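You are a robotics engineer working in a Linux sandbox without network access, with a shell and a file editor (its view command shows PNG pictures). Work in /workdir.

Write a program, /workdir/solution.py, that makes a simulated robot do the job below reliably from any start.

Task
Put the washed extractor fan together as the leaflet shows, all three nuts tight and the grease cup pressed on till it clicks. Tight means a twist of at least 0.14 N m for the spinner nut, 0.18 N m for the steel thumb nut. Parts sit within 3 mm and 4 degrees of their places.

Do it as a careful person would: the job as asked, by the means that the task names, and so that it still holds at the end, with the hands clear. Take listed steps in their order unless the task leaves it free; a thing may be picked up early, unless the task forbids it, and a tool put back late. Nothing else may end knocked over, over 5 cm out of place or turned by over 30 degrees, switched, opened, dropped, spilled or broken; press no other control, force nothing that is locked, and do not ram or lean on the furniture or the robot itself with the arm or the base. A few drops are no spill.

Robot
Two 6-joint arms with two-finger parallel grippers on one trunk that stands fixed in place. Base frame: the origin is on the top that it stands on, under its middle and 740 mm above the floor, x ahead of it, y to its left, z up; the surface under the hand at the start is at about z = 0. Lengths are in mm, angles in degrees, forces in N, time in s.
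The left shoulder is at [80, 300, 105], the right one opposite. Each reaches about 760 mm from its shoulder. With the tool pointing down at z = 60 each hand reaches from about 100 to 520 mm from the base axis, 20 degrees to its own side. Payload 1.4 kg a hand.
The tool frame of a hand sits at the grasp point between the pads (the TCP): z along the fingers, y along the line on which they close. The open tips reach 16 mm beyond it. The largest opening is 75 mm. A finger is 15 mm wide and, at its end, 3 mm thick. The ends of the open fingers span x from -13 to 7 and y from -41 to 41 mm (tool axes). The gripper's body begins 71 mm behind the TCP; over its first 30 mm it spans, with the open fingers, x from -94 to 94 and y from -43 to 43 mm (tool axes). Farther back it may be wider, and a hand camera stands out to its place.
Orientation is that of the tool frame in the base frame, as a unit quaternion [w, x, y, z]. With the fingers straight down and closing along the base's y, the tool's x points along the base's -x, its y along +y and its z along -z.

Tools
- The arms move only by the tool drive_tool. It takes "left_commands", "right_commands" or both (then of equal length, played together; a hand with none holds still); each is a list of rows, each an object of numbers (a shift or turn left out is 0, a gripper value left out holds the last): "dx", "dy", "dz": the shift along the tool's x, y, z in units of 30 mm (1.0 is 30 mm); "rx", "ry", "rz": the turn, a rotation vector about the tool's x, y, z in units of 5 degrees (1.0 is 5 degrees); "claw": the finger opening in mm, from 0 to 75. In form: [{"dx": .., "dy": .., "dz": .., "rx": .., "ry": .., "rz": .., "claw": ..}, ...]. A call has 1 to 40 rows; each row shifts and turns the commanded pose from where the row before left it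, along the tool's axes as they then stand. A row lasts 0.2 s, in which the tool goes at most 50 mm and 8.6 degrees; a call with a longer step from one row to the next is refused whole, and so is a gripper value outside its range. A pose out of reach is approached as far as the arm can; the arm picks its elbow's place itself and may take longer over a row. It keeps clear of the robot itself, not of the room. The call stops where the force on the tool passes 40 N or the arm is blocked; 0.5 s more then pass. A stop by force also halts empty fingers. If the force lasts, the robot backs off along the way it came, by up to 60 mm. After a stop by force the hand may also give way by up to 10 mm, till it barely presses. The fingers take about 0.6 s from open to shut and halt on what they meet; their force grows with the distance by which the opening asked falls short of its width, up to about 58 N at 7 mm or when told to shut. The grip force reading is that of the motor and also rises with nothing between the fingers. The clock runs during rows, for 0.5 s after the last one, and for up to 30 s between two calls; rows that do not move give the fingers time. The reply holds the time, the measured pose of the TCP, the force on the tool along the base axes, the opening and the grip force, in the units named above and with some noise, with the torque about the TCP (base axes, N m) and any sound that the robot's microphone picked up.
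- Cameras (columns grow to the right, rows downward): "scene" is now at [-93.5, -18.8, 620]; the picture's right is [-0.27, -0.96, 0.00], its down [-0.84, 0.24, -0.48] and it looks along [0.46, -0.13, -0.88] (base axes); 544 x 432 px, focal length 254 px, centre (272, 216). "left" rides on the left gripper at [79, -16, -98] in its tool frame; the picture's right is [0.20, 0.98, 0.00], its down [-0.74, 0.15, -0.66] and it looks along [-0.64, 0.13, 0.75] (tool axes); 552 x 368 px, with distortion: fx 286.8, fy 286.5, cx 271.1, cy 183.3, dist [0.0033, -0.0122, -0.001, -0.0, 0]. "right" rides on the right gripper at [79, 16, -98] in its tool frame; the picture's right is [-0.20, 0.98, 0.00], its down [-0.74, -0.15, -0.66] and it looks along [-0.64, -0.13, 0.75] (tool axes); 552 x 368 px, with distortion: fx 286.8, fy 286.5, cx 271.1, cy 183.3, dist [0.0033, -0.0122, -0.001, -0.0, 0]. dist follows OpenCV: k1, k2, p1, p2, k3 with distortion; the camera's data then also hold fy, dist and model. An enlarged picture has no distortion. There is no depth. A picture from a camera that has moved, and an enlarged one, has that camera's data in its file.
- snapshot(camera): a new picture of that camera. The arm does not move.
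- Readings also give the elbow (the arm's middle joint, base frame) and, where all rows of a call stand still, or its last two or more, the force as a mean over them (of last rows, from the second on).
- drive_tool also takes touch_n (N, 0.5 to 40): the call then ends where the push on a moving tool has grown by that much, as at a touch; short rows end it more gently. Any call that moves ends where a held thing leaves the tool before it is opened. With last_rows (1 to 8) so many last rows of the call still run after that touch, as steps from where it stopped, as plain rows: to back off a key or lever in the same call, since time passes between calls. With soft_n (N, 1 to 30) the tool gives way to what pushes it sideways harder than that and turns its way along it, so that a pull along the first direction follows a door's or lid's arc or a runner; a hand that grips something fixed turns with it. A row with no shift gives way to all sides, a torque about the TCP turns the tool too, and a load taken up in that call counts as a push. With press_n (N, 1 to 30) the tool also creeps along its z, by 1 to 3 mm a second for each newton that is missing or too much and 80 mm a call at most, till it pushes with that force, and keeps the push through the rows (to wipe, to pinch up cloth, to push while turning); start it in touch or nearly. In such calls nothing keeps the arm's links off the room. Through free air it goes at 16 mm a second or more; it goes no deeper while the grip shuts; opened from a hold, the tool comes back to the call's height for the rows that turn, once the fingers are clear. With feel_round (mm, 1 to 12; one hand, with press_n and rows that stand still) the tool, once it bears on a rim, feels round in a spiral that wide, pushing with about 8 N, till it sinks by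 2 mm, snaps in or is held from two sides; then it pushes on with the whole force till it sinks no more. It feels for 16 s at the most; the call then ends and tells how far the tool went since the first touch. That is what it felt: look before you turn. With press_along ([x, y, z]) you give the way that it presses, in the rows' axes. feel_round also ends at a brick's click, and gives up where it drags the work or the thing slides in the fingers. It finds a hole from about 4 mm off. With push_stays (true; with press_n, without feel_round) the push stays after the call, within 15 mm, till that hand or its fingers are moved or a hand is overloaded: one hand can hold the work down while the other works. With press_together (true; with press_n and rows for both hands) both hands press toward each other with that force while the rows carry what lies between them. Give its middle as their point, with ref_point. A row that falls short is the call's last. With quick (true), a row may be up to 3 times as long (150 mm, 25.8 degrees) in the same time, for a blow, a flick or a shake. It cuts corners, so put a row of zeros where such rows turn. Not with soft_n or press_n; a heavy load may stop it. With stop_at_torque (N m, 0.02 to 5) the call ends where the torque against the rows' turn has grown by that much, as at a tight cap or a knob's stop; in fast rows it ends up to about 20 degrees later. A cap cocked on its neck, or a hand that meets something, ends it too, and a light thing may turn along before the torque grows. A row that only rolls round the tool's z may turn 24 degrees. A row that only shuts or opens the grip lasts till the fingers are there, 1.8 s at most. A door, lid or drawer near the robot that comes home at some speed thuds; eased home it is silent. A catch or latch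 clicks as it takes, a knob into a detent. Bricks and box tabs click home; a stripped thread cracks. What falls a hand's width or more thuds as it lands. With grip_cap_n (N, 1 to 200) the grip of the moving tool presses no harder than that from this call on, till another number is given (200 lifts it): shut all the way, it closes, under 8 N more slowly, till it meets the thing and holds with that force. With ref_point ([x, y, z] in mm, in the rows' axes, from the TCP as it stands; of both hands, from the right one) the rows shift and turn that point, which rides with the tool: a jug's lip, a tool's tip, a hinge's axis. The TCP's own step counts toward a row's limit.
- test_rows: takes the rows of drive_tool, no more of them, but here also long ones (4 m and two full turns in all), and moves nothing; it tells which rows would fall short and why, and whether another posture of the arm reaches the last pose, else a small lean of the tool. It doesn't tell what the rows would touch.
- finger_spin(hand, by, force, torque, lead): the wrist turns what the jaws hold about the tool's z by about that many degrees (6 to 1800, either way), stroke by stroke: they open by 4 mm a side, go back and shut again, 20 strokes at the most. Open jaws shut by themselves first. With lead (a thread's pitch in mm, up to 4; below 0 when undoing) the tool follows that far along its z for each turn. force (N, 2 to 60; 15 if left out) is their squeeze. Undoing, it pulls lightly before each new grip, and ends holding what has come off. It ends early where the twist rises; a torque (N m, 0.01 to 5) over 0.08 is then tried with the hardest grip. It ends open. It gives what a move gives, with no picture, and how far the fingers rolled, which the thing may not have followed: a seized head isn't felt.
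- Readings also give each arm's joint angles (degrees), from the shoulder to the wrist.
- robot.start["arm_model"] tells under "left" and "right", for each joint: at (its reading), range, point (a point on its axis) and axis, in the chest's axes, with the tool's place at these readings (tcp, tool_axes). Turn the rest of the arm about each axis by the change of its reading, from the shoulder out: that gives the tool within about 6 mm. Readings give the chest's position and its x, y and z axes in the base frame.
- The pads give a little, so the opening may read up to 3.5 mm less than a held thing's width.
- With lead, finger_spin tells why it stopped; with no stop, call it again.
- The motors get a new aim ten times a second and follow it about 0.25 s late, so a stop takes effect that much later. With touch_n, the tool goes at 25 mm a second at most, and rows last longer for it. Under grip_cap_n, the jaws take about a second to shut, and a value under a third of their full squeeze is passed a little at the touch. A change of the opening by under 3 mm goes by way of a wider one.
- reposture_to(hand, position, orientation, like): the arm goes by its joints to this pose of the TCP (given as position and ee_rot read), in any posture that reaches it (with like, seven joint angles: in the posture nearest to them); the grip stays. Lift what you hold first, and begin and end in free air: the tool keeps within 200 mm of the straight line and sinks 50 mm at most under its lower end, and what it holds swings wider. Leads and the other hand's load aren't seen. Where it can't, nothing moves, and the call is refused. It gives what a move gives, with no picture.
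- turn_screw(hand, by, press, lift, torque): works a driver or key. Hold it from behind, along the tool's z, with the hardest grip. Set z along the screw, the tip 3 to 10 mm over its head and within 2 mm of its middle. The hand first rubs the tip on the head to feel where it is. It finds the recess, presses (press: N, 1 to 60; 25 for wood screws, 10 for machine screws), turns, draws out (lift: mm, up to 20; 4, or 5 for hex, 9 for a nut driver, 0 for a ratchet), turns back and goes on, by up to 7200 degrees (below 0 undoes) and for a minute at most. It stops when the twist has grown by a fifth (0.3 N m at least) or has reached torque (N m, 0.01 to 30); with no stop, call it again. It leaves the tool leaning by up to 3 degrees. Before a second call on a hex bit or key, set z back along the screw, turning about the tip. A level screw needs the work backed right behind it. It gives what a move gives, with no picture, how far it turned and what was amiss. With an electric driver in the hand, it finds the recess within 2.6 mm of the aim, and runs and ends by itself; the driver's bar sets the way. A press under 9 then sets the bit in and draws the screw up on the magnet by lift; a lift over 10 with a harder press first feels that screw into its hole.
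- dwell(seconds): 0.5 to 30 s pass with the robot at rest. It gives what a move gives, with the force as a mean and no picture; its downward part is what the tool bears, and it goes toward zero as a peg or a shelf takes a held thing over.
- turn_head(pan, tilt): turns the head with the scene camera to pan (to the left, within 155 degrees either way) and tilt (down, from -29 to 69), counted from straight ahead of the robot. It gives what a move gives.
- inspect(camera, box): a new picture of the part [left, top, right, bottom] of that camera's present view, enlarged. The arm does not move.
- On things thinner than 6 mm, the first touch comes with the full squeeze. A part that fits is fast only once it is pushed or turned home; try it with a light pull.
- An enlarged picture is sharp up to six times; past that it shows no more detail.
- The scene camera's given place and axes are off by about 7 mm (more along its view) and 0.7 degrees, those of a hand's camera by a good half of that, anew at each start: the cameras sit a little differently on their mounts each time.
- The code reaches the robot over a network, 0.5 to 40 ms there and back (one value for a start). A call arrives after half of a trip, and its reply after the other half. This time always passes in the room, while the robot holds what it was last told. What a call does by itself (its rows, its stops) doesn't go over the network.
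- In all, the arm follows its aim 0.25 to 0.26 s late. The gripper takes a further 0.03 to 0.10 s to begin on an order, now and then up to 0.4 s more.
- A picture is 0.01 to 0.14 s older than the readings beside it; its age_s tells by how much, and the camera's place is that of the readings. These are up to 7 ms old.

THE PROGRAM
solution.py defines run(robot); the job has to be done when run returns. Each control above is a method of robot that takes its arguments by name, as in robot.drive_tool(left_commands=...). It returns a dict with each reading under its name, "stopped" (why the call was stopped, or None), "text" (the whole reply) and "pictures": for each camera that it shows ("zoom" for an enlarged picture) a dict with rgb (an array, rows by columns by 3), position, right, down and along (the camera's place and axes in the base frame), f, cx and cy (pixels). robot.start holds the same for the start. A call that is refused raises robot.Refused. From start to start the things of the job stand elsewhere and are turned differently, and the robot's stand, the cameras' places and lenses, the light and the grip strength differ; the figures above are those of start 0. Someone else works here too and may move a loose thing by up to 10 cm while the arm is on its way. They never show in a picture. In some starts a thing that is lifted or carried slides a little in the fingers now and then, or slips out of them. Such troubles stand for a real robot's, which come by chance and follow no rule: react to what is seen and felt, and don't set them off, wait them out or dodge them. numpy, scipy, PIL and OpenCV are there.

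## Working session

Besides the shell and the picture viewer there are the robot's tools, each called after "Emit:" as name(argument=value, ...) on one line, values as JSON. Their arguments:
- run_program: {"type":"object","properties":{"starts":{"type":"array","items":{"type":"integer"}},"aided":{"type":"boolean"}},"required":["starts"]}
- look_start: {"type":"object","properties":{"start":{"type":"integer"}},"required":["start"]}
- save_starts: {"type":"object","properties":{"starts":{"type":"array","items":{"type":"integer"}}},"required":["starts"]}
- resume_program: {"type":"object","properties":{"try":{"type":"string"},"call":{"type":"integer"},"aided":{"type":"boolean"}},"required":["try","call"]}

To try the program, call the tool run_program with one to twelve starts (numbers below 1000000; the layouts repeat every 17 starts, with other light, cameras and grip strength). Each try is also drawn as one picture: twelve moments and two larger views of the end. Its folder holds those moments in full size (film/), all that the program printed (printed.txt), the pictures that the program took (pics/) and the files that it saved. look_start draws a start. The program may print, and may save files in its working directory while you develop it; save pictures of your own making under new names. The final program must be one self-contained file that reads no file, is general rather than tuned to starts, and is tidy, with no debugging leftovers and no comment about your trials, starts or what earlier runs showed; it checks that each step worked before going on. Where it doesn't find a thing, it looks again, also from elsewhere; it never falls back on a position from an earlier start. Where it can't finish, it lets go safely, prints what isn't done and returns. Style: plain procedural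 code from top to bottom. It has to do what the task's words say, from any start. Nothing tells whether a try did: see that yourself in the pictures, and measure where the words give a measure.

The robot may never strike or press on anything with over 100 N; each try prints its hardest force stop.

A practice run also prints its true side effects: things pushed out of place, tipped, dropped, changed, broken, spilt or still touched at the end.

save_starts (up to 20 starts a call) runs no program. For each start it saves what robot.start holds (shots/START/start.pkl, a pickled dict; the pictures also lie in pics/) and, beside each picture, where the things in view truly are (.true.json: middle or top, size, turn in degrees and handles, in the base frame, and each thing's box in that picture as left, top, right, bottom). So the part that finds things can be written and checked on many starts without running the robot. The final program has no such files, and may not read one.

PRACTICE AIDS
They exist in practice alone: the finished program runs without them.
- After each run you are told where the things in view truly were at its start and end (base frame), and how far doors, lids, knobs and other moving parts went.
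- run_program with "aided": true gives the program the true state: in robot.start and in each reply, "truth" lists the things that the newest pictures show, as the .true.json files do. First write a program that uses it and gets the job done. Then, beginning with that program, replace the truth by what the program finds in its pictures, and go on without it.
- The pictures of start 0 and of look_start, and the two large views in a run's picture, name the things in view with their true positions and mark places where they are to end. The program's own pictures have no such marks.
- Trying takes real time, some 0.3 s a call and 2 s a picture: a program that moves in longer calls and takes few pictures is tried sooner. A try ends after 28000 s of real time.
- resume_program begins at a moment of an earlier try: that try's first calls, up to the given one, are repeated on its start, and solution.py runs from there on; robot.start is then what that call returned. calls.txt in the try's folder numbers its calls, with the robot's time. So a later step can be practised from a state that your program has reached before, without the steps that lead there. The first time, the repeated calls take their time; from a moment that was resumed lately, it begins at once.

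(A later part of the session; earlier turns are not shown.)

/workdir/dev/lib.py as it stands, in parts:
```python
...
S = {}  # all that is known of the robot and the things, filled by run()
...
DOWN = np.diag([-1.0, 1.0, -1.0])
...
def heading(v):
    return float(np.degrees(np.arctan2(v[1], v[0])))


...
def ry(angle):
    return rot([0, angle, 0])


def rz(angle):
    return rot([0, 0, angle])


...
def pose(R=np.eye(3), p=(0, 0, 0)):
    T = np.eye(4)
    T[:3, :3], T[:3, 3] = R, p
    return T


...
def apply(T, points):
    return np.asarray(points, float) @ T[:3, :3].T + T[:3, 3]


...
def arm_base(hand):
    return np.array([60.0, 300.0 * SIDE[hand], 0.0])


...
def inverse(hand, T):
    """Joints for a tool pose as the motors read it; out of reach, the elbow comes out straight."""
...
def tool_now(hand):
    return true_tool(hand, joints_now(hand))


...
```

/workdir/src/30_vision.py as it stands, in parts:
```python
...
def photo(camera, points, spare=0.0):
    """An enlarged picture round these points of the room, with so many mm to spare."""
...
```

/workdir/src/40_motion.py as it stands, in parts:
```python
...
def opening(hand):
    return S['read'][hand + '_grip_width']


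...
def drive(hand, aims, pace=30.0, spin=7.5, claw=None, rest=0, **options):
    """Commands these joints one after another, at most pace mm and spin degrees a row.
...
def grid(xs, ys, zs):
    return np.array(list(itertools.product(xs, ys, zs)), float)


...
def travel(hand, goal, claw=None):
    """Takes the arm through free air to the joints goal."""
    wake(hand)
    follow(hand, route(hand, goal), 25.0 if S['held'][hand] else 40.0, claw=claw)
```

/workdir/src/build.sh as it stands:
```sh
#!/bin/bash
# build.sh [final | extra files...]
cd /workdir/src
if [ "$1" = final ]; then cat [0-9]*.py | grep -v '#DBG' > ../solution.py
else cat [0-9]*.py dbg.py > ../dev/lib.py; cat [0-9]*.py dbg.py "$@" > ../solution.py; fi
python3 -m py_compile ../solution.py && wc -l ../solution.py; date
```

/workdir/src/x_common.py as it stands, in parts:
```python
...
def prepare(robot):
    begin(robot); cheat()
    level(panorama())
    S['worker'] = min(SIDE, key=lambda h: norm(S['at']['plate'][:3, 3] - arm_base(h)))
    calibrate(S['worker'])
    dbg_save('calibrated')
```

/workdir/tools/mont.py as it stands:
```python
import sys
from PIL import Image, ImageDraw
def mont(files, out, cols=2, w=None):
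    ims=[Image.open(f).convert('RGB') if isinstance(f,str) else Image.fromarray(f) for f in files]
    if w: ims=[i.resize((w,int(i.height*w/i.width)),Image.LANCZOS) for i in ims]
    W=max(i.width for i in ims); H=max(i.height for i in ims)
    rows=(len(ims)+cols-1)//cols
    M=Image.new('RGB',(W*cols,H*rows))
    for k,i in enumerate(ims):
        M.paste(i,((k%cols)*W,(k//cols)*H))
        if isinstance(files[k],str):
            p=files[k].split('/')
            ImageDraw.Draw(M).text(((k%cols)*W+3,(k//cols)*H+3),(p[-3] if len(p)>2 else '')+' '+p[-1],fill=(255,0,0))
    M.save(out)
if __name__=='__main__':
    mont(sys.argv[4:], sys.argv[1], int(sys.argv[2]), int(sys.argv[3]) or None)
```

Emit:
run_program(starts=[1,4,7,8], aided=true)

```text
start 1: the program crashed; ended at 66 s after 69 calls; force stops 0; side effects: none; picture: runs/015_start1/film.png
truly, at the start (base frame, mm): fan motor plate middle [236.0, 86.0, 68.0], turned 125.0 degrees; shaft spacer middle [489.0, -44.0, 13.0], turned 13.0 degrees; fan wheel middle [295.0, 505.0, 24.0], turned 171.0 degrees; fan cowl middle [478.0, 481.0, 53.0], turned 1.0 degrees; wire guard middle [389.0, -281.0, 18.0], turned -2.0 degrees; spinner nut middle [430.0, 7.0, 18.0], turned 13.0 degrees; steel thumb nut middle [120.0, -179.0, 8.0], turned 39.0 degrees; steel thumb nut middle [248.0, -319.0, 16.0], turned -80.0 degrees; grease cup middle [427.0, 274.0, 24.0], turned 91.0 degrees; blue prep board middle [338.0, 112.0, 4.0], turned -90.0 degrees; fan leaflet middle [627.0, 129.0, 133.0], turned -92.0 degrees
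truly, at the end (base frame, mm): fan motor plate middle [236.0, 86.0, 68.0], turned 125.0 degrees; shaft spacer middle [489.0, -44.0, 13.0], turned 13.0 degrees; fan wheel middle [295.0, 505.0, 24.0], turned 171.0 degrees; fan cowl middle [476.0, 482.0, 53.0], turned 3.0 degrees; wire guard middle [389.0, -281.0, 18.0], turned -2.0 degrees; spinner nut middle [430.0, 7.0, 18.0], turned 13.0 degrees; steel thumb nut middle [120.0, -179.0, 8.0], turned 39.0 degrees; steel thumb nut middle [248.0, -319.0, 16.0], turned -80.0 degrees; grease cup middle [427.0, 274.0, 24.0], turned 91.0 degrees
Traceback (most recent call last):
  File "solution.py", line 1486, in run
    fit(name)
    ~~~^^^^^^
  File "solution.py", line 1373, in fit
    fetch(hand, name)
    ~~~~~^^^^^^^^^^^^
  File "solution.py", line 1364, in fetch
    return pick(hand, name, tool)
  File "solution.py", line 1098, in pick
    check_hold(hand)
    ~~~~~~~~~~^^^^^^
  File "solution.py", line 1072, in check_hold
    raise RuntimeError('the %s is not held as it should be' % name)
RuntimeError: the cowl is not held as it should be

start 4: the program crashed; ended at 676 s after 577 calls; force stops 0; side effects: none; picture: runs/015_start4/film.png
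truly, at the start (base frame, mm): fan motor plate middle [348.0, 58.0, 68.0], turned -90.0 degrees; shaft spacer middle [141.0, 12.0, 5.0], turned -167.0 degrees; fan wheel middle [226.0, 293.0, 24.0], turned 69.0 degrees; fan cowl middle [474.0, 492.0, 50.0], turned 143.0 degrees; wire guard middle [489.0, -267.0, 18.0], turned 172.0 degrees; spinner nut middle [158.0, -200.0, 10.0], turned 18.0 degrees; steel thumb nut middle [193.0, -33.0, 16.0], turned 163.0 degrees; steel thumb nut middle [219.0, -103.0, 16.0], turned -13.0 degrees; grease cup middle [457.0, 232.0, 24.0], turned -95.0 degrees; blue prep board middle [348.0, 58.0, 4.0], turned -90.0 degrees; fan leaflet middle [627.0, 59.0, 133.0], turned -90.0 degrees
truly, at the end (base frame, mm): fan motor plate middle [348.0, 58.0, 68.0], turned -90.0 degrees; shaft spacer middle [141.0, 12.0, 5.0], turned -167.0 degrees; fan wheel middle [225.0, 293.0, 24.0], turned 69.0 degrees; fan cowl middle [349.0, 57.0, 65.0], turned 85.0 degrees; wire guard middle [349.0, 60.0, 120.0], turned -90.0 degrees; spinner nut middle [158.0, -200.0, 10.0], turned 18.0 degrees; steel thumb nut middle [348.0, -41.0, 123.0], turned 179.0 degrees; steel thumb nut middle [219.0, -103.0, 16.0], turned -13.0 degrees; grease cup middle [371.0, 345.0, 35.0], turned 101.0 degrees; blue prep board middle [348.0, 58.0, 4.0], turned -90.0 degrees; fan leaflet middle [627.0, 59.0, 133.0], turned -90.0 degrees
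Traceback (most recent call last):
  File "solution.py", line 1486, in run
    fit(name)
    ~~~^^^^^^
  File "solution.py", line 1373, in fit
    fetch(hand, name)
    ~~~~~^^^^^^^^^^^^
  File "solution.py", line 1366, in fetch
    raise RuntimeError('the %s cannot be brought within reach' % name)
RuntimeError: the cup cannot be brought within reach

start 7: the program crashed; ended at 96 s after 99 calls; force stops 0; side effects: none; picture: runs/015_start7/film.png
truly, at the start (base frame, mm): fan motor plate middle [369.0, 79.0, 68.0], turned -5.0 degrees; shaft spacer middle [172.0, -20.0, 13.0], turned 112.0 degrees; fan wheel middle [217.0, 318.0, 24.0], turned -35.0 degrees; fan cowl middle [440.0, 505.0, 52.0], turned -91.0 degrees; wire guard middle [433.0, -267.0, 18.0], turned -80.0 degrees; spinner nut middle [420.0, -102.0, 18.0], turned -75.0 degrees; steel thumb nut middle [163.0, 83.0, 16.0], turned 19.0 degrees; steel thumb nut middle [279.0, -241.0, 16.0], turned -38.0 degrees; grease cup middle [442.0, 344.0, 24.0], turned -157.0 degrees; blue prep board middle [321.0, 109.0, 4.0], turned -90.0 degrees; fan leaflet middle [627.0, 123.0, 133.0], turned -87.0 degrees
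truly, at the end (base frame, mm): fan motor plate middle [369.0, 79.0, 68.0], turned -5.0 degrees; shaft spacer middle [172.0, -20.0, 13.0], turned 112.0 degrees; fan wheel middle [217.0, 318.0, 24.0], turned -35.0 degrees; fan cowl middle [370.0, 79.0, 65.0], turned -144.0 degrees; wire guard middle [433.0, -267.0, 18.0], turned -80.0 degrees; spinner nut middle [420.0, -102.0, 18.0], turned -75.0 degrees; steel thumb nut middle [163.0, 83.0, 16.0], turned 19.0 degrees; steel thumb nut middle [279.0, -241.0, 16.0], turned -38.0 degrees; grease cup middle [442.0, 344.0, 24.0], turned -157.0 degrees
Traceback (most recent call last):
  File "solution.py", line 1486, in run
    fit(name)
    ~~~^^^^^^
  File "solution.py", line 1373, in fit
    fetch(hand, name)
    ~~~~~^^^^^^^^^^^^
  File "solution.py", line 1365, in fetch
    move_nearer(name)
    ~~~~~~~~~~~^^^^^^
  File "solution.py", line 1160, in move_nearer
    raise RuntimeError('no hand can take the %s' % name)
RuntimeError: no hand can take the guard

start 8: the program crashed; ended at 385 s after 297 calls; force stops 0; side effects: hf nut is still touched; picture: runs/015_start8/film.png
truly, at the start (base frame, mm): fan motor plate middle [246.0, 70.0, 68.0], turned 167.0 degrees; shaft spacer middle [363.0, -86.0, 13.0], turned 17.0 degrees; fan wheel middle [227.0, 358.0, 24.0], turned 143.0 degrees; fan cowl middle [466.0, 465.0, 53.0], turned 23.0 degrees; wire guard middle [349.0, -258.0, 18.0], turned 83.0 degrees; spinner nut middle [437.0, 15.0, 18.0], turned 133.0 degrees; steel thumb nut middle [170.0, -120.0, 16.0], turned -169.0 degrees; steel thumb nut middle [174.0, -188.0, 16.0], turned 110.0 degrees; grease cup middle [386.0, 292.0, 24.0], turned 46.0 degrees; blue prep board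 middle [325.0, 93.0, 4.0], turned -91.0 degrees; fan leaflet middle [631.0, 42.0, 133.0], turned -89.0 degrees
truly, at the end (base frame, mm): fan motor plate middle [246.0, 71.0, 68.0], turned 167.0 degrees; shaft spacer middle [363.0, -86.0, 13.0], turned 17.0 degrees; fan wheel middle [227.0, 358.0, 24.0], turned 143.0 degrees; fan cowl middle [247.0, 71.0, 65.0], turned -49.0 degrees; wire guard middle [245.0, 71.0, 120.0], turned 167.0 degrees; spinner nut middle [437.0, 15.0, 18.0], turned 133.0 degrees; steel thumb nut middle [149.0, 92.0, 123.0], turned -128.0 degrees; steel thumb nut middle [174.0, -188.0, 16.0], turned 110.0 degrees; grease cup middle [386.0, 292.0, 24.0], turned 46.0 degrees; blue prep board middle [325.0, 93.0, 4.0], turned -91.0 degrees
Traceback (most recent call last):
  File "solution.py", line 1486, in run
    fit(name)
    ~~~^^^^^^
  File "solution.py", line 1378, in fit
    screw_down(hand, name)
    ~~~~~~~~~~^^^^^^^^^^^^
  File "solution.py", line 1328, in screw_down
    ran = follow(hand, way, stop_at_torque=0.1) if lower < 0.6 else follow(hand, way, spin=13, push=0.5)
                                                                    ~~~~~~^^^^^^^^^^^^^^^^^^^^^^^^^^^^^^
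  File "solution.py", line 630, in follow
    return drive(hand, aims, pace, **options)
  File "solution.py", line 616, in drive
    raise RuntimeError(reply['stopped'])
RuntimeError: stopped in row 9 (left hand): the held thing left the tool; the commanded pose is now the measured one
```

```bash
cd /workdir; grep -v '^\[.*measure' runs/015_start4/log.txt | cut -c1-190 | head -120
```

```text
[19 12s] level [ 0.37 -1.53 -4.8   0.68 -0.21  0.24 -1.5   1.1  -0.   -0.    0.    0.28 -1.23 -1.34  0.58  0.23  0.07  0.37] ((0.96 0.81) (0.92 1.00) (0.91 1.00))
[56 46s] mount left [ 0.72 -2.5  -1.38  0.09  0.09 -0.22] ((0.96 0.84) (0.91 1.00) (0.96 0.84) (0.97 0.99) (0.89 0.84) (0.96 1.00))
[56 46s] arm left [ 0.77  0.05  0.79  2.83 -0.82  1.5  11.16  2.3  -3.    0.59 -0.78  0.    0.04  0.12 -3.48 -0.17 -0.28 -0.04] [1.1  0.57 0.79 0.82 0.55 0.96 0.59 0.46 0.94 0.49]
[56 46s] SAVE calibrated real 39
[59 53s] survey cowl 0.98 1.00 P[461.96 487.3   11.43] z[0.042, 0.058, 0.997] h-0.1 (((474.00 492.00 50.00) 143.00 4))
[59 53s] plan cowl 3.15 P[410.54 550.54  95.08] z[0.157, 0.109, -0.981] h-139.8
[62 58s] sight cowl P[465.39 494.3   14.36] z[0.049, 0.05, 0.998] h-0.1 0.78 0.52 (((474.00 492.00 50.00) 143.00 4))
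[64 60s] sight cowl P[465.12 495.78  13.43] z[0.046, 0.033, 0.998] h-0.1 0.74 0.50 (((474.00 492.00 50.00) 143.00 4))
[65 61s] grasp cowl [0.43 0.01 0.24] (2.00 1.50 1.50) [35.83 37.41 60.84 68.34  1.31  1.5 ]
[68 64s] hold cowl [ 0.16  0.17  0.36  0.78  0.18 -0.  ] ((0.81 0.43)) 3.00 (((474.00 493.00 76.00) 144.00 3))
[68 64s] SAVE fetched cowl real 51
[73 70s]    at P[-0.9  -0.43 93.38] z[-0.003, 0.01, 1.0] h29.9 F [ 0.5 -0.2  0.6] M [ 0.09  0.05 -0.02] w 3.00 T (((349.00 59.00 157.00) 85.00 0)) (((348.00 58.00 68.00) -90.00 0))
[79 76s]    at P[-0.67  0.54  9.56] z[0.005, -0.002, 1.0] h29.6 F [ 1.1 -1.  -0.3] M [ 0.11 -0.01  0.02] w 3.00 T (((350.00 58.00 73.00) 85.00 1)) (((348.00 58.00 68.00) -90.00 0))
[87 82s]    at P[-0.23 -0.11  6.92] z[0.0, 0.0, 1.0] h30.0 F [ 0.7 -0.2  0.9] M [0.1  0.07 0.  ] w 3.00 T (((349.00 58.00 71.00) 85.00 1)) (((348.00 58.00 68.00) -90.00 0))
[88 84s]    at P[-0.58 -0.68  1.24] z[0.001, 0.001, 1.0] h30.0 F [ 1.  -0.6  2.1] M [0.13 0.21 0.  ] w 3.00 T (((349.00 58.00 66.00) 85.00 1)) (((348.00 58.00 68.00) -90.00 0))
[90 86s]    at P[ 0.02 -1.01  1.27] z[-0.0, 0.002, 1.0] h29.9 F [ 2.  -0.3  3.8] M [0.13 0.21 0.  ] w 3.00 T (((349.00 58.00 66.00) 85.00 1)) (((348.00 58.00 68.00) -90.00 0))
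[90 86s] SAVE on cowl real 74
[96 90s]    at P[-0.25 -1.12  1.21] z[-0.005, 0.005, 1.0] h29.9 F [-1.9  0.6 -1.3] M [-0.02 -0.03 -0.02] w 14.10 T (((349.00 58.00 65.00) 85.00 0)) (((348.00 58.00 68.00) -90.00 0))
[96 90s] SAVE done cowl real 78
[99 95s] survey guard 0.90 1.00 P[ 489.81 -265.74    9.46] z[-0.002, 0.001, 1.0] h172.5 (((489.00 -267.00 18.00) 172.00 0))
[99 95s] plan guard 0 None
[99 95s] move guard right 5 [ 340. -200.    8.]
[136 130s] mount right [ 3.91  1.35  2.98 -0.    0.03  0.46] ((0.97 0.86) (0.94 1.00) (0.99 0.86) (0.98 0.98) (0.99 0.86) (0.88 1.00))
[136 130s]   sight [ 64.15  18.41  71.19  76.67  -5.61 -60.9 ] [ 2.19  2.44 -7.32 -2.05 -0.83 -0.33] ((0.67 0.76))
[136 130s]   sight [ 49.04 -17.12  96.07  81.9    0.2  -23.9 ] [-0.61  1.4  -3.03 -0.17 -0.58  0.37] ((0.46 0.90))
[136 130s]   sight [ 72.35  -3.31 101.41  58.62  -2.   -20.4 ] [ 2.8   7.12  2.44  6.47 -0.11 -2.28] ((0.40 0.82))
[136 130s]   sight [36.5   9.9  84.79 71.09  5.18 40.91] [-1.65  0.22 -2.32 -0.23 -0.04  0.06] ((0.52 0.87))
[136 130s]   sight [ 63.54   6.19  89.81  75.12 -16.31  47.4 ] [-1.03  0.39 -2.5  -0.29 -0.76  0.44] ((0.57 0.67))
[136 130s]   sight [  2.4  -21.    98.19  83.88  15.37  53.81] [-1.9   1.61 -2.13 -0.22  0.72 -0.4 ] ((0.54 0.67))
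[136 130s]   sight [ 48.37  -8.   106.44  55.34   3.71  60.29] [ 4.74  1.14  0.2  -0.57 -1.45 -2.13] ((0.34 0.82))
[136 130s]   sight [ 67.17 -29.8  114.59  74.39 -18.2   65.2 ] [-0.58  0.88 -1.36  0.25 -0.17 -0.03] ((0.51 0.92))
[136 130s]   sight [50.66 23.18 61.1  83.51  2.51 94.2 ] [-0.7  -0.25 -1.39 -0.3  -0.23  0.14] ((0.59 0.85))
[136 130s] arm right [-0.4  -0.25 -0.16 -0.6   1.03 -0.4  -5.53 -3.97 -2.48 -0.77 -0.42 -0.    0.38 -0.23 -2.13  0.02 -0.31  0.04] [0.41 0.5  0.41 0.29]
[138 136s] sight guard P[ 487.78 -270.59   11.41] z[-0.011, 0.009, 1.0] h172.6 0.79 0.78 (((489.00 -267.00 18.00) 172.00 0))
[140 139s] sight guard P[ 487.63 -271.11   12.15] z[-0.016, 0.012, 1.0] h172.6 0.83 0.74 (((489.00 -267.00 18.00) 172.00 0))
[146 145s] grasp guard [0.1  0.32 0.55] (1.10 0.50 0.70) [ 4.45 44.21 64.28 67.28 -0.88 -1.3 ]
[149 149s] hold guard [ 0.42 -0.05  0.56 -0.03  0.11  0.01] ((0.82 0.65)) 42.90 (((489.00 -267.00 37.00) 172.00 0))
[151 151s] hold guard [-0.15 -0.04  0.2   0.11 -0.03  0.03] ((0.81 0.65)) 42.90 (((344.00 -197.00 37.00) -171.00 1))
[153 154s] put down guard 1.39
[159 162s] survey guard 0.91 1.00 P[ 341.17 -197.49   10.05] z[-0.002, -0.0, 1.0] h10.0 (((342.00 -198.00 18.00) -170.00 0))
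[159 162s] plan guard 2.33 P[ 336.91 -190.2    33.8 ] z[0.251, -0.433, -0.866] h119.9
[162 170s] sight guard P[ 343.28 -197.41    8.09] z[-0.004, 0.006, 1.0] h9.9 0.85 0.66 (((342.00 -198.00 18.00) -170.00 0))
[164 173s] sight guard P[ 343.5  -197.06    9.48] z[-0.006, 0.008, 1.0] h9.9 0.77 0.82 (((342.00 -198.00 18.00) -170.00 0))
[167 177s] grasp guard [0.6  0.12 0.49] (1.60 -3.00 0.80) [-61.8   50.93  53.71  41.09   0.3   -0.1 ]
[170 180s] hold guard [-2.   -0.12  1.12 -0.94 -0.01 -1.47] ((0.72 0.79)) 42.90 (((343.00 -199.00 35.00) -169.00 0))
[170 180s] SAVE fetched guard real 162
[175 185s]    at P[ 2.06 -2.29 24.9 ] z[-0.002, 0.011, 1.0] h179.8 F [ 0.6 -2.2 -0.3] M [0.03 0.07 0.01] w 42.90 T (((346.00 56.00 145.00) -90.00 1)) (((348.00 58.00 68.00) -90.00 0))
[184 190s]    at P[-0.57  0.2  22.8 ] z[0.0, -0.001, 1.0] h-179.9 F [ 0.  -0.3 -2.8] M [-0.01  0.02  0.04] w 42.90 T (((349.00 59.00 143.00) -90.00 0)) (((348.00 58.00 68.00) -90.00 0))
[189 194s]    at P[ 0.15  0.01 19.64] z[-0.001, 0.002, 1.0] h-179.9 F [ 0.5  0.  -0.7] M [-0.03  0.06 -0.01] w 42.90 T (((349.00 58.00 140.00) -90.00 0)) (((348.00 58.00 68.00) -90.00 0))
[190 195s]    at P[-1.65 -0.95  7.87] z[0.008, 0.008, 1.0] h-180.0 F [ 0.2 -1.5 -0.5] M [ 0.   -0.01  0.01] w 42.90 T (((348.00 59.00 128.00) -90.00 1)) (((348.00 58.00 68.00) -90.00 0))
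[193 198s]    at P[ 0.19  0.33 -0.62] z[-0.002, -0.003, 1.0] h179.9 F [ 1.1 -2.1  1.9] M [0.21 0.05 0.08] w 42.90 T (((349.00 58.00 120.00) -90.00 0)) (((348.00 58.00 68.00) -90.00 0))
[193 198s] SAVE on guard real 184
[199 201s]    at P[0.05 0.85 0.23] z[-0.001, -0.001, 1.0] h179.9 F [-0.8 -0.1  1.3] M [-0.06  0.01  0.  ] w 53.20 T (((349.00 58.00 120.00) -90.00 0)) (((348.00 58.00 68.00) -90.00 0))
[199 201s] SAVE done guard real 188
[202 207s] survey thumb 1 0.88 1.00 P[191.16 -33.9    8.6 ] z[-0.01, 0.015, 1.0] h0.0 (((193.00 -33.00 16.00) 163.00 0) ((219.00 -103.00 16.00) -13.00 0))
[202 207s] plan thumb 1 2.87 P[189.37 -29.25  29.47] z[0.098, -0.257, -0.961] h109.9
[205 213s] sight thumb 1 P[192.39 -33.59   8.99] z[-0.019, 0.009, 1.0] h0.0 0.93 1.00 (((193.00 -33.00 16.00) 163.00 0) ((219.00 -103.00 16.00) -13.00 0))
[207 215s] sight thumb 1 P[192.54 -32.33   9.14] z[-0.018, 0.013, 1.0] h0.0 0.90 1.00 (((193.00 -33.00 16.00) 163.00 0) ((219.00 -103.00 16.00) -13.00 0))
[216 222s] grasp thumb 1 [1.5  0.57 0.97] (-0.20 -0.70 0.00) [-70.51  15.57 107.42  37.53  -0.1   -1.6 ]
[219 224s] hold thumb 1 [-0.02 -0.1  -1.11  0.42  0.23 -0.1 ] ((0.99 0.61)) 25.10 (((194.00 -33.00 35.00) 163.00 0) ((219.00 -103.00 16.00) -13.00 0))
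[219 224s] SAVE fetched thumb 1 real 204
[224 228s]    at P[ 1.14 -5.26 16.85] z[0.016, 0.003, 1.0] h129.8 F [ 2.7 -1.9  0.3] M [ 0.01 -0.03  0.  ] w 25.10 T (((346.00 -43.00 137.00) -157.00 1) ((219.00 -103.00 16.00) -13.00 0)) ((
[229 230s]    at P[-0.25  0.58 18.48] z[0.001, 0.007, 1.0] h129.9 F [ 1.5 -2.2  1.3] M [ 0.   -0.01  0.  ] w 25.10 T (((352.00 -42.00 140.00) -156.00 1) ((219.00 -103.00 16.00) -13.00 0)) ((
[237 236s]    at P[ 0.31 -0.37 14.19] z[-0.001, -0.0, 1.0] h129.9 F [ 0.3 -0.3  0.4] M [0. 0. 0.] w 25.10 T (((351.00 -43.00 136.00) -156.00 1) ((219.00 -103.00 16.00) -13.00 0)) (((348.00 5
[238 238s]    at P[ 0.69 -0.22 14.33] z[-0.012, -0.008, 1.0] h130.0 F [ 1.1 -1.1  3.7] M [ 0.04  0.04 -0.02] w 25.10 T (((351.00 -42.00 136.00) -156.00 1) ((219.00 -103.00 16.00) -13.00 0)) 
[242 239s]    at P[ 0.27 -0.01 18.55] z[-0.008, -0.004, 1.0] h130.0 F [-1.6  2.5 -2. ] M [ 0.   -0.02 -0.01] w 25.10 T (((351.00 -42.00 140.00) -157.00 1) ((219.00 -103.00 16.00) -13.00 0)) 
[247 243s]    at P[ 0.1  -0.23 14.7 ] z[-0.002, 0.003, 1.0] h129.9 F [-0.6  0.2 -0.8] M [0.01 0.01 0.02] w 25.10 T (((351.00 -41.00 136.00) -157.00 1) ((219.00 -103.00 16.00) -13.00 0)) (((3
[248 245s]    at P[-0.42  0.34 14.36] z[-0.012, -0.011, 1.0] h130.2 F [ 1.7 -0.9  4. ] M [0.   0.07 0.02] w 25.10 T (((351.00 -41.00 136.00) -156.00 1) ((219.00 -103.00 16.00) -13.00 0)) (((
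[252 246s]    at P[-0.16  0.16 17.64] z[-0.002, 0.001, 1.0] h130.1 F [-1.8  1.9 -2.2] M [-0.04 -0.02  0.05] w 25.10 T (((351.00 -42.00 139.00) -156.00 0) ((219.00 -103.00 16.00) -13.00 0)) (
[260 252s]    at P[ 0.72  0.57 14.65] z[-0.001, -0.004, 1.0] h130.0 F [-0.5  0.2 -0.3] M [0.   0.01 0.  ] w 25.10 T (((352.00 -42.00 136.00) -157.00 0) ((219.00 -103.00 16.00) -13.00 0)) (((
[261 253s]    at P[ 1.04  0.3  14.36] z[-0.017, -0.014, 1.0] h130.0 F [ 0.7 -0.8  4. ] M [ 0.05  0.02 -0.04] w 25.10 T (((351.00 -42.00 136.00) -156.00 1) ((219.00 -103.00 16.00) -13.00 0)) 
[266 255s]    at P[ 0.42  0.18 18.24] z[-0.0, 0.003, 1.0] h129.9 F [-0.6  0.5  0. ] M [0.   0.04 0.01] w 25.10 T (((351.00 -42.00 140.00) -157.00 0) ((219.00 -103.00 16.00) -13.00 0)) (((348
[274 261s]    at P[-0.71 -0.39 14.22] z[0.003, 0.001, 1.0] h130.0 F [ 1.  -2.6  2.9] M [ 0.    0.   -0.01] w 25.10 T (((350.00 -41.00 135.00) -157.00 0) ((219.00 -103.00 16.00) -13.00 0)) ((
[275 263s]    at P[-1.49 -1.6   7.86] z[0.004, 0.006, 1.0] h130.2 F [ 1.2 -0.9  1.6] M [ 0.03 -0.03  0.  ] w 25.10 T (((348.00 -41.00 129.00) -156.00 0) ((219.00 -103.00 16.00) -13.00 0)) ((
[278 266s]    at P[-1.77 -1.54  6.99] z[0.002, 0.003, 1.0] h129.9 F [-0.2 -0.5  4.8] M [ 0.19 -0.03  0.03] w 25.10 T (((348.00 -41.00 129.00) -157.00 0) ((219.00 -103.00 16.00) -13.00 0)) ((
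[278 266s] SAVE on thumb 1 real 289
[279 269s]    at P[-1.8   0.14  6.72] z[0.009, -0.004, 1.0] h50.2 F [-3.   3.1 -0.7] M [-0.12 -0.22  0.05] w 25.10 T (((348.00 -41.00 129.00) 124.00 0) ((219.00 -103.00 16.00) -13.00 0)) (((
[282 273s] strokes 475 325 30.00
[286 276s]    at P[-0.08 -0.07  6.24] z[-0.002, -0.012, 1.0] h-0.0 F [ 1.3 -2.3  1.7] M [ 0.05  0.01 -0.03] w 44.10 T (((348.00 -41.00 129.00) 124.00 0) ((219.00 -103.00 16.00) -13.00 0)) ((
[290 284s] stroke 0 5.83 325.39 False [0.69 2.16 8.35] (-1.20 0.80 0.00) 0.06 24.30
[296 294s] stroke 1 5.41 325.21 False [0.4  2.13 7.31] (-1.90 0.60 -0.20) 0.05 24.30
[302 304s] stroke 2 4.99 325.25 False [0.61 2.14 8.  ] (-3.20 0.40 -0.70) 0.06 24.30
[308 314s] stroke 3 4.58 325.23 False [0.75 1.94 7.94] (-1.90 1.10 -0.10) 0.06 24.30
[316 326s] stroke 4 4.16 325.44 False [-0.47  2.19  8.91] (-2.50 3.40 0.90) 0.08 24.30
[322 336s] stroke 5 3.74 325.20 False [-0.43  1.96  7.27] (-3.00 1.70 0.10) 0.04 24.30
[330 348s] stroke 6 3.33 325.21 False [ 0.64  2.04 12.15] (-2.10 0.60 0.30) 0.04 24.30
[338 359s] stroke 7 2.91 325.21 False [ 0.59  1.87 12.58] (-1.90 2.60 0.50) 0.05 24.30
[346 370s] stroke 8 2.49 324.96 False [ 0.65  1.61 12.78] (-2.10 2.10 0.10) 0.06 24.30
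[354 382s] stroke 9 2.08 325.40 False [0.9  1.79 9.38] (-1.10 0.50 0.10) 0.09 24.30
[362 393s] stroke 10 1.66 324.87 False [-0.26  1.7   4.63] (-1.50 1.40 -0.20) 0.05 24.30
[370 405s] stroke 11 1.24 325.00 False [ 0.31  1.97 11.69] (-2.40 2.00 0.30) 0.04 24.30
[378 416s] stroke 12 0.83 325.08 False [0.18 1.51 3.79] (-2.10 1.00 -0.10) 0.02 24.30
[386 426s] stroke 13 0.41 471.20 True [ 1.41 -1.93  2.77] (-0.50 3.00 -3.00) -0.06 24.30
[393 432s] tighten 2.07 0.03 (1.40 -0.80 0.50)
[394 434s] tighten 2.21 0.07 (2.10 1.40 0.10)
[395 435s] tighten 1.70 0.08 (1.10 2.50 0.40)
[396 436s] tighten 1.69 0.09 (-0.30 2.40 -0.50)
[397 437s] tighten 1.90 0.11 (0.30 2.20 0.10)
[398 438s] tighten 1.90 0.07 (1.50 2.00 1.20)
[399 439s] tighten 1.50 0.06 (2.30 0.20 1.30)
[400 440s] tighten 1.43 0.10 (2.90 1.00 1.00)
[401 441s] tighten 1.75 0.08 (1.40 1.30 1.70)
[402 442s] tighten 1.82 0.09 (1.00 0.90 1.00)
[403 444s] tighten 1.32 0.07 (1.70 1.10 1.10)
[404 445s] tighten 1.88 0.04 (2.00 1.50 -0.10)
[405 446s] tighten 1.62 0.05 (0.90 1.20 0.50)
[406 447s] tighten 1.61 0.04 (2.20 0.80 -0.60)
[407 448s] tighten 1.63 0.02 (2.20 1.60 0.30)
[408 449s] tighten 1.72 0.03 (1.80 1.30 -0.50)
[408 449s] stroke 14 0.41 392.29 False [ 0.06 -2.91  5.71] (1.80 1.30 -0.50) 0.03 25.10
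[413 460s] stroke 15 0 325.07 False [2.31 1.73 9.89] (-1.90 1.10 0.10) 0.04 24.30
[418 468s] stroke 16 0 431.68 True [ 1.14 -2.03  9.08] (-1.30 1.10 -1.60) -0.10 24.30
[425 474s] tighten 1.72 0.14 (-0.70 0.60 -0.10)
[426 475s] tighten 1.24 0.16 (1.70 2.40 -0.20)
[427 476s] tighten 1.06 0.16 (0.70 3.20 0.40)
[428 478s] tighten 0.93 0.15 (2.00 1.70 0.40)
[429 479s] tighten 1.00 0.16 (1.30 1.00 0.60)
[430 480s] tighten 0.89 0.16 (2.60 0.70 1.10)
[431 481s] tighten 1.09 0.15 (1.80 0.70 1.90)
[432 482s] tighten 0.99 0.19 (2.50 0.30 0.90)
```

```bash
cd /workdir; grep -v '^\[.*measure' runs/015_start4/log.txt | cut -c1-170 | tail -n +121 | grep -v 'sight\|grasp' | head -70; grep 'measure thumb' runs/015_start4/log.txt | cut -c1-250; ls runs/015_start4/dbg | grep thumb; python3 tools/mont.py /tmp/a.png 1 1648 runs/015_start4/dbg/0229* runs/015_start4/dbg/0184*
```

```text
[433 483s] tighten 0.80 0.17 (1.80 0.50 0.80)
[434 484s] tighten 0.82 0.17 (1.90 0.50 1.60)
[435 485s] tighten 0.69 0.17 (2.20 0.40 1.60)
[436 486s] tighten 0.61 0.21 (3.00 1.30 0.90)
[437 488s] tighten 0.59 0.21 (2.50 1.50 2.50)
[438 489s] tighten 0.59 0.21 (2.20 1.60 0.00)
[439 490s] tighten 0.80 0.25 (2.00 1.50 0.80)
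[440 491s] tighten 0.59 0.24 (1.70 1.30 1.40)
[440 491s] stroke 17 0 405.38 True [-0.65 -3.62  5.26] (1.70 1.30 1.40) 0.24 24.70
[446 496s] tighten 1.72 0.11 (1.20 0.80 0.00)
[447 497s] tighten 1.32 0.18 (0.80 0.40 0.90)
[448 498s] tighten 0.61 0.18 (0.40 2.00 -0.60)
[449 500s] tighten 0.49 0.22 (1.00 2.50 -0.50)
[450 501s] tighten 0.31 0.23 (0.60 2.30 0.80)
[451 502s] tighten 0.39 0.22 (0.60 0.70 -0.20)
[452 503s] tighten 0.35 0.24 (0.70 1.50 0.50)
[453 504s] tighten 0.40 0.24 (1.80 2.10 -0.10)
[454 505s] tighten 0.31 0.32 (0.50 2.40 -0.80)
[455 506s] tighten 0.35 0.27 (0.40 2.60 0.60)
[456 507s] tighten 0.39 0.31 (0.70 0.90 0.00)
[457 508s] tighten 0.44 0.26 (0.60 1.00 0.70)
[458 510s] tighten 0.52 0.41 (0.60 0.20 1.70)
[458 510s] stroke 18 0 412.43 True [-0.64 -3.67  7.1 ] (0.60 0.20 1.70) 0.41 23.90
[464 513s]    at P[0.08 0.02 0.29] z[-0.006, -0.009, 1.0] h-0.0 F [-1.8  2.1 -1.5] M [ 0.01 -0.01  0.01] w 39.90 T (((348.00 -41.00 123.00) 179.00 0) ((219.00 -103.00 16.
[464 513s] SAVE done thumb 1 real 868
[467 519s] survey cup 0.94 1.00 P[452.28 233.19  39.47] z[0.031, 0.014, -0.999] h-73.7 (((457.00 232.00 24.00) -95.00 0))
[467 519s] plan cup 0 None
[467 519s] move cup left 138 [360. 340.   8.]
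[484 541s] hold cup [-1.33 -0.12  0.11 -0.16  0.44 -0.34] ((1.00 0.73)) 52.80 (((457.00 233.00 41.00) -95.00 0))
[486 544s] hold cup [-0.17  0.06  0.16 -0.11 -0.13 -0.15] ((1.00 0.73)) 52.80 (((375.00 341.00 58.00) -137.00 74))
[488 547s] put down cup 0.47
[494 556s] survey cup 0.86 1.00 P[352.44 339.36  35.92] z[0.981, 0.191, -0.033] h-174.5 (((370.00 340.00 35.00) -80.00 90))
[494 556s] plan cup 0 None
[494 556s] move cup left 72 [360. 340.   8.]
[504 570s] hold cup [-0.75  0.    0.37  0.03  0.65 -0.14] ((0.66 0.76)) 52.80 (((371.00 341.00 53.00) -69.00 92))
[506 573s] hold cup [ 0.   -0.09 -0.08 -0.04 -0.17  0.32] ((0.65 0.76)) 52.80 (((371.00 341.00 56.00) -3.00 145))
[509 577s] put down cup -0.18
[515 586s] survey cup 0.94 1.00 P[351.77 340.68  41.21] z[0.006, 0.003, -1.0] h-73.7 (((357.00 340.00 24.00) -6.00 180))
[515 586s] plan cup 0 None
[515 586s] move cup left 138 [360. 340.   8.]
[527 603s] hold cup [ 0.77 -0.22  0.04 -0.48  0.78 -0.74] ((1.00 0.72)) 52.80 (((355.00 340.00 44.00) -6.00 179))
[529 607s] hold cup [-0.07  0.09 -0.01  0.01  0.25  0.02] ((1.00 0.72)) 52.80 (((378.00 340.00 59.00) 90.00 107))
[531 609s] put down cup 1.20
[537 618s] survey cup 0.90 1.00 P[349.82 330.94  36.22] z[0.979, 0.206, -0.001] h-174.3 (((370.00 333.00 35.00) 102.00 90))
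[537 618s] plan cup 0 None
[537 618s] move cup left 72 [360. 340.   8.]
[547 634s] hold cup [ 0.11  0.06  0.89 -0.01 -1.63  0.05] ((0.80 0.78)) 52.40 (((371.00 334.00 54.00) 102.00 90))
[549 636s] hold cup [-0.25 -0.06 -0.94  0.06  0.43 -0.26] ((0.92 0.77)) 52.40 (((373.00 342.00 58.00) 136.00 39))
[551 639s] put down cup 0.51
[557 648s] survey cup 0.94 1.00 P[343.28 346.84  39.32] z[0.023, 0.019, -1.0] h-73.7 (((349.00 347.00 24.00) 133.00 0))
[557 648s] plan cup 0 None
[557 648s] move cup left 138 [360. 340.   8.]
[570 665s] hold cup [-0.05 -0.11  0.34 -0.22  0.5  -0.38] ((1.00 0.73)) 52.40 (((348.00 348.00 43.00) 132.00 0))
[572 670s] hold cup [-0.11  0.03  0.14 -0.11 -0.1  -0.17] ((1.00 0.73)) 52.40 (((376.00 342.00 60.00) 90.00 75))
[574 672s] put down cup 0.65
[224 228s] measure thumb 1 [-0.06 -0.64  0.48 -0.07  0.05  0.03  0.26 -0.17 -0.34 -0.32  0.09  0.24  0.17  2.46  0.03 -0.   -0.02  0.  ] ((0.96 0.61) (0.83 0.03) (0.95 0.60) (0.87 0.10) (0.00 0.00) (0.89 0.08))
[229 230s] measure thumb 1 [-0.12  0.61  0.52 -0.09  0.08  0.03  0.17 -0.04 -0.23  0.03  0.52  0.02  0.06  0.22  0.03  0.02 -0.   -0.07] ((0.95 0.60) (0.98 0.04) (0.91 0.60) (0.79 0.10) (0.00 0.00) (0.90 0.09))
[242 239s] measure thumb 1 [-0.82  0.22  0.08 -0.02 -0.08  0.    0.05 -0.01 -0.1   0.18 -0.14 -0.04 -0.01  0.21  0.02  0.01  0.02 -0.04] ((0.95 0.60) (0.92 0.03) (0.91 0.60) (0.90 0.10) (0.00 0.00) (0.89 0.09))
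[252 246s] measure thumb 1 [-0.3   0.15  0.08 -0.01 -0.02 -0.    0.05  0.01 -0.05 -0.07  0.25  0.01 -0.    0.25  0.01  0.01  0.02 -0.01] ((0.91 0.60) (0.97 0.03) (0.88 0.60) (0.90 0.10) (0.00 0.00) (0.91 0.09))
[266 255s] measure thumb 1 [-0.35  0.11  0.15 -0.03 -0.02  0.    0.03 -0.   -0.04  0.1   0.13 -0.03 -0.01 -0.14  0.01  0.    0.01 -0.03] ((0.92 0.60) (0.97 0.03) (0.86 0.60) (0.86 0.10) (0.00 0.00) (0.89 0.09))
[286 276s] measure thumb 1 [ 0.45 -2.33  1.39  0.04  0.01 -0.01 -0.08 -0.07 -0.75  0.66 -0.11 -0.   -0.21 -2.85 -0.01  0.01 -0.01 -0.16] ((0.91 1.00) (1.00 0.01) (0.87 1.00) (0.00 0.00) (0.96 0.77) (0.90 0.12))
[464 513s] measure thumb 1 [-0.56  2.29 -0.43 -0.13  0.01  0.05  0.08  0.02  0.29  0.52 -0.34 -0.    0.15 -0.82  0.01  0.01 -0.02  0.05] ((0.92 0.93) (0.89 0.01) (0.94 0.92) (0.87 0.03) (0.94 0.24) (0.92 0.11))
0202_23_surveythumb1.jpg
0205_24_sightthumb1.jpg
0207_25_sightthumb1.jpg
0219_26_holdthumb1.jpg
0224_27_measurethumb1.jpg
0229_28_measurethumb1.jpg
0242_29_measurethumb1.jpg
0252_30_measurethumb1.jpg
0266_31_measurethumb1.jpg
0286_32_measurethumb1.jpg
0464_33_measurethumb1.jpg
```

View /tmp/a.png

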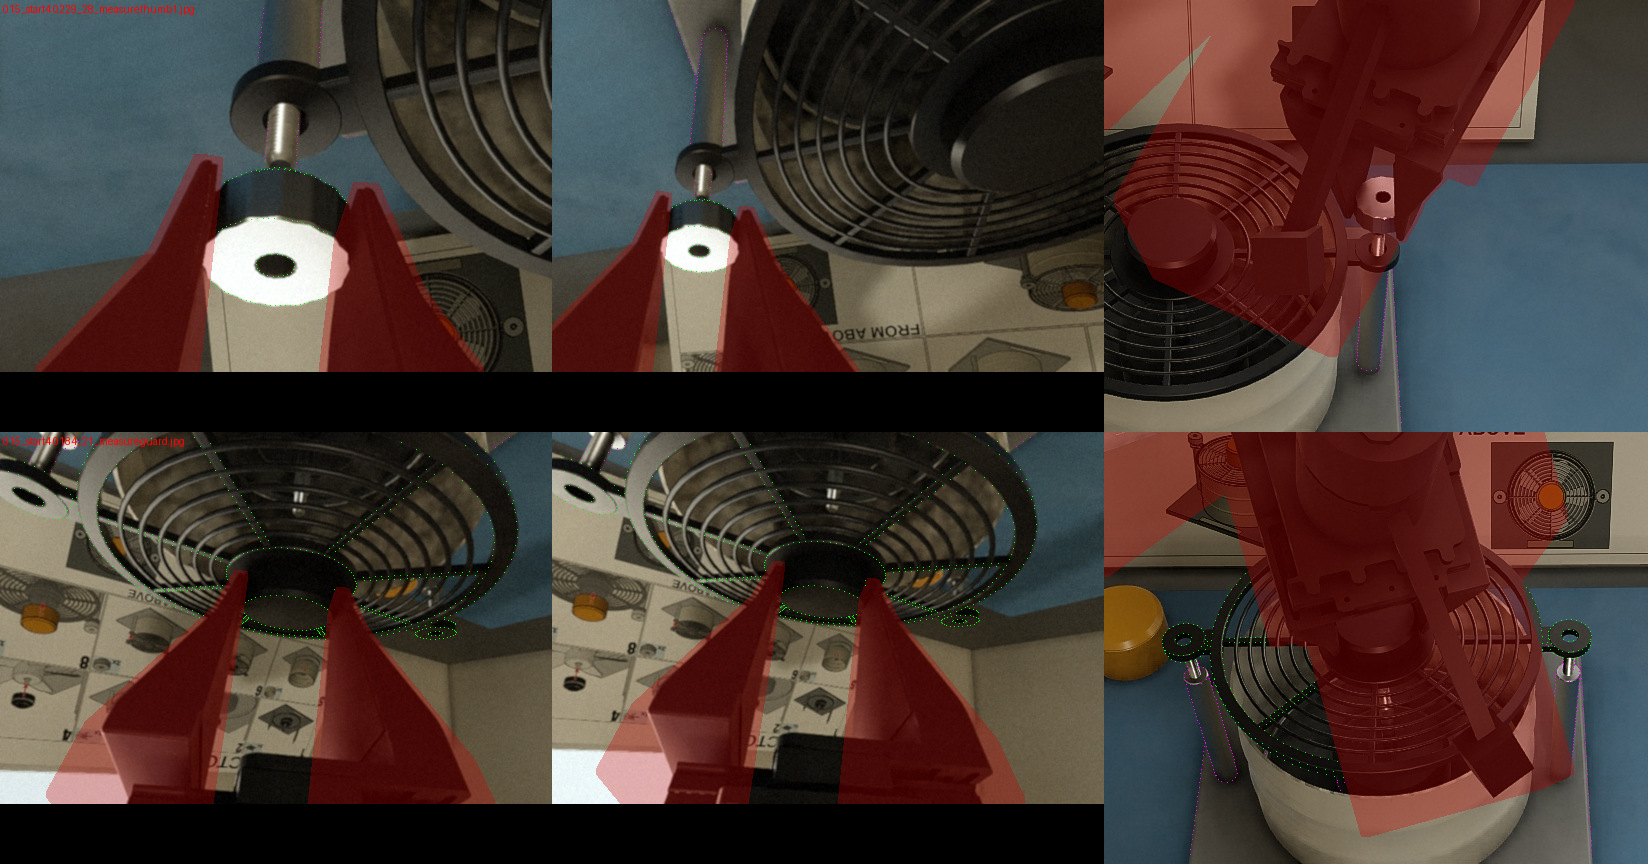

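```bash
cd /workdir/src && cat > x_t4.py <<'E'
def run(robot):
    prepare(robot)
    hand = S['worker']
    rec = []; pics = []
    sw = heading(S['at']['plate'][:3, 3] - arm_base(hand))
    def go(q, tag, **k):
        q0 = S['q'][hand].copy(); drive(hand, [q], **k); rec.append((tag, q0, np.array(q), S['q'][hand].copy()))
    for i, (r, lean, roll) in enumerate(((200, 10, 0), (300, 15, 70), (400, 25, -70), (480, 32, 0), (520, 45, 30))):
        T = pose(rz(sw) @ ry(-lean) @ rz(roll) @ DOWN, arm_base(hand) + rz(sw) @ [r, 0, 175])
        q = inverse(hand, T)
        travel(hand, q, claw=(75, 26, 40, 26, 10)[i])
        for d in (2, 0, -2, 0):
            go(q + d, (i, 'big'), pace=4)
        for d in (0.1, 0.2, 0.3, 0.4, 0.5, 0, -0.3, -0.5, -0.7, -0.8, -0.9, -1.0, -1.1, -1.2):
            go(q + d, (i, 'small'))
        for d in (0.5, 1.2, -0.5, -1.2):
            go(q + d, (i, 'jump'))
        p = photo('scene', apply(tool_now(hand), grid((-100, 110), (-50, 50), (20, -200))), 10)
        pics.append(({k: p[k] for k in ('rgb', 'f', 'cx', 'cy', 'pose')}, tool_now(hand), opening(hand), S['q'][hand].copy()))
    pickle.dump((hand, rec, pics, S['errors'][hand]), open('fr.pkl', 'wb'))
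E
./build.sh x_common.py x_t4.py
```

```text
1502 ../solution.py
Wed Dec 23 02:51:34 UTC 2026
```

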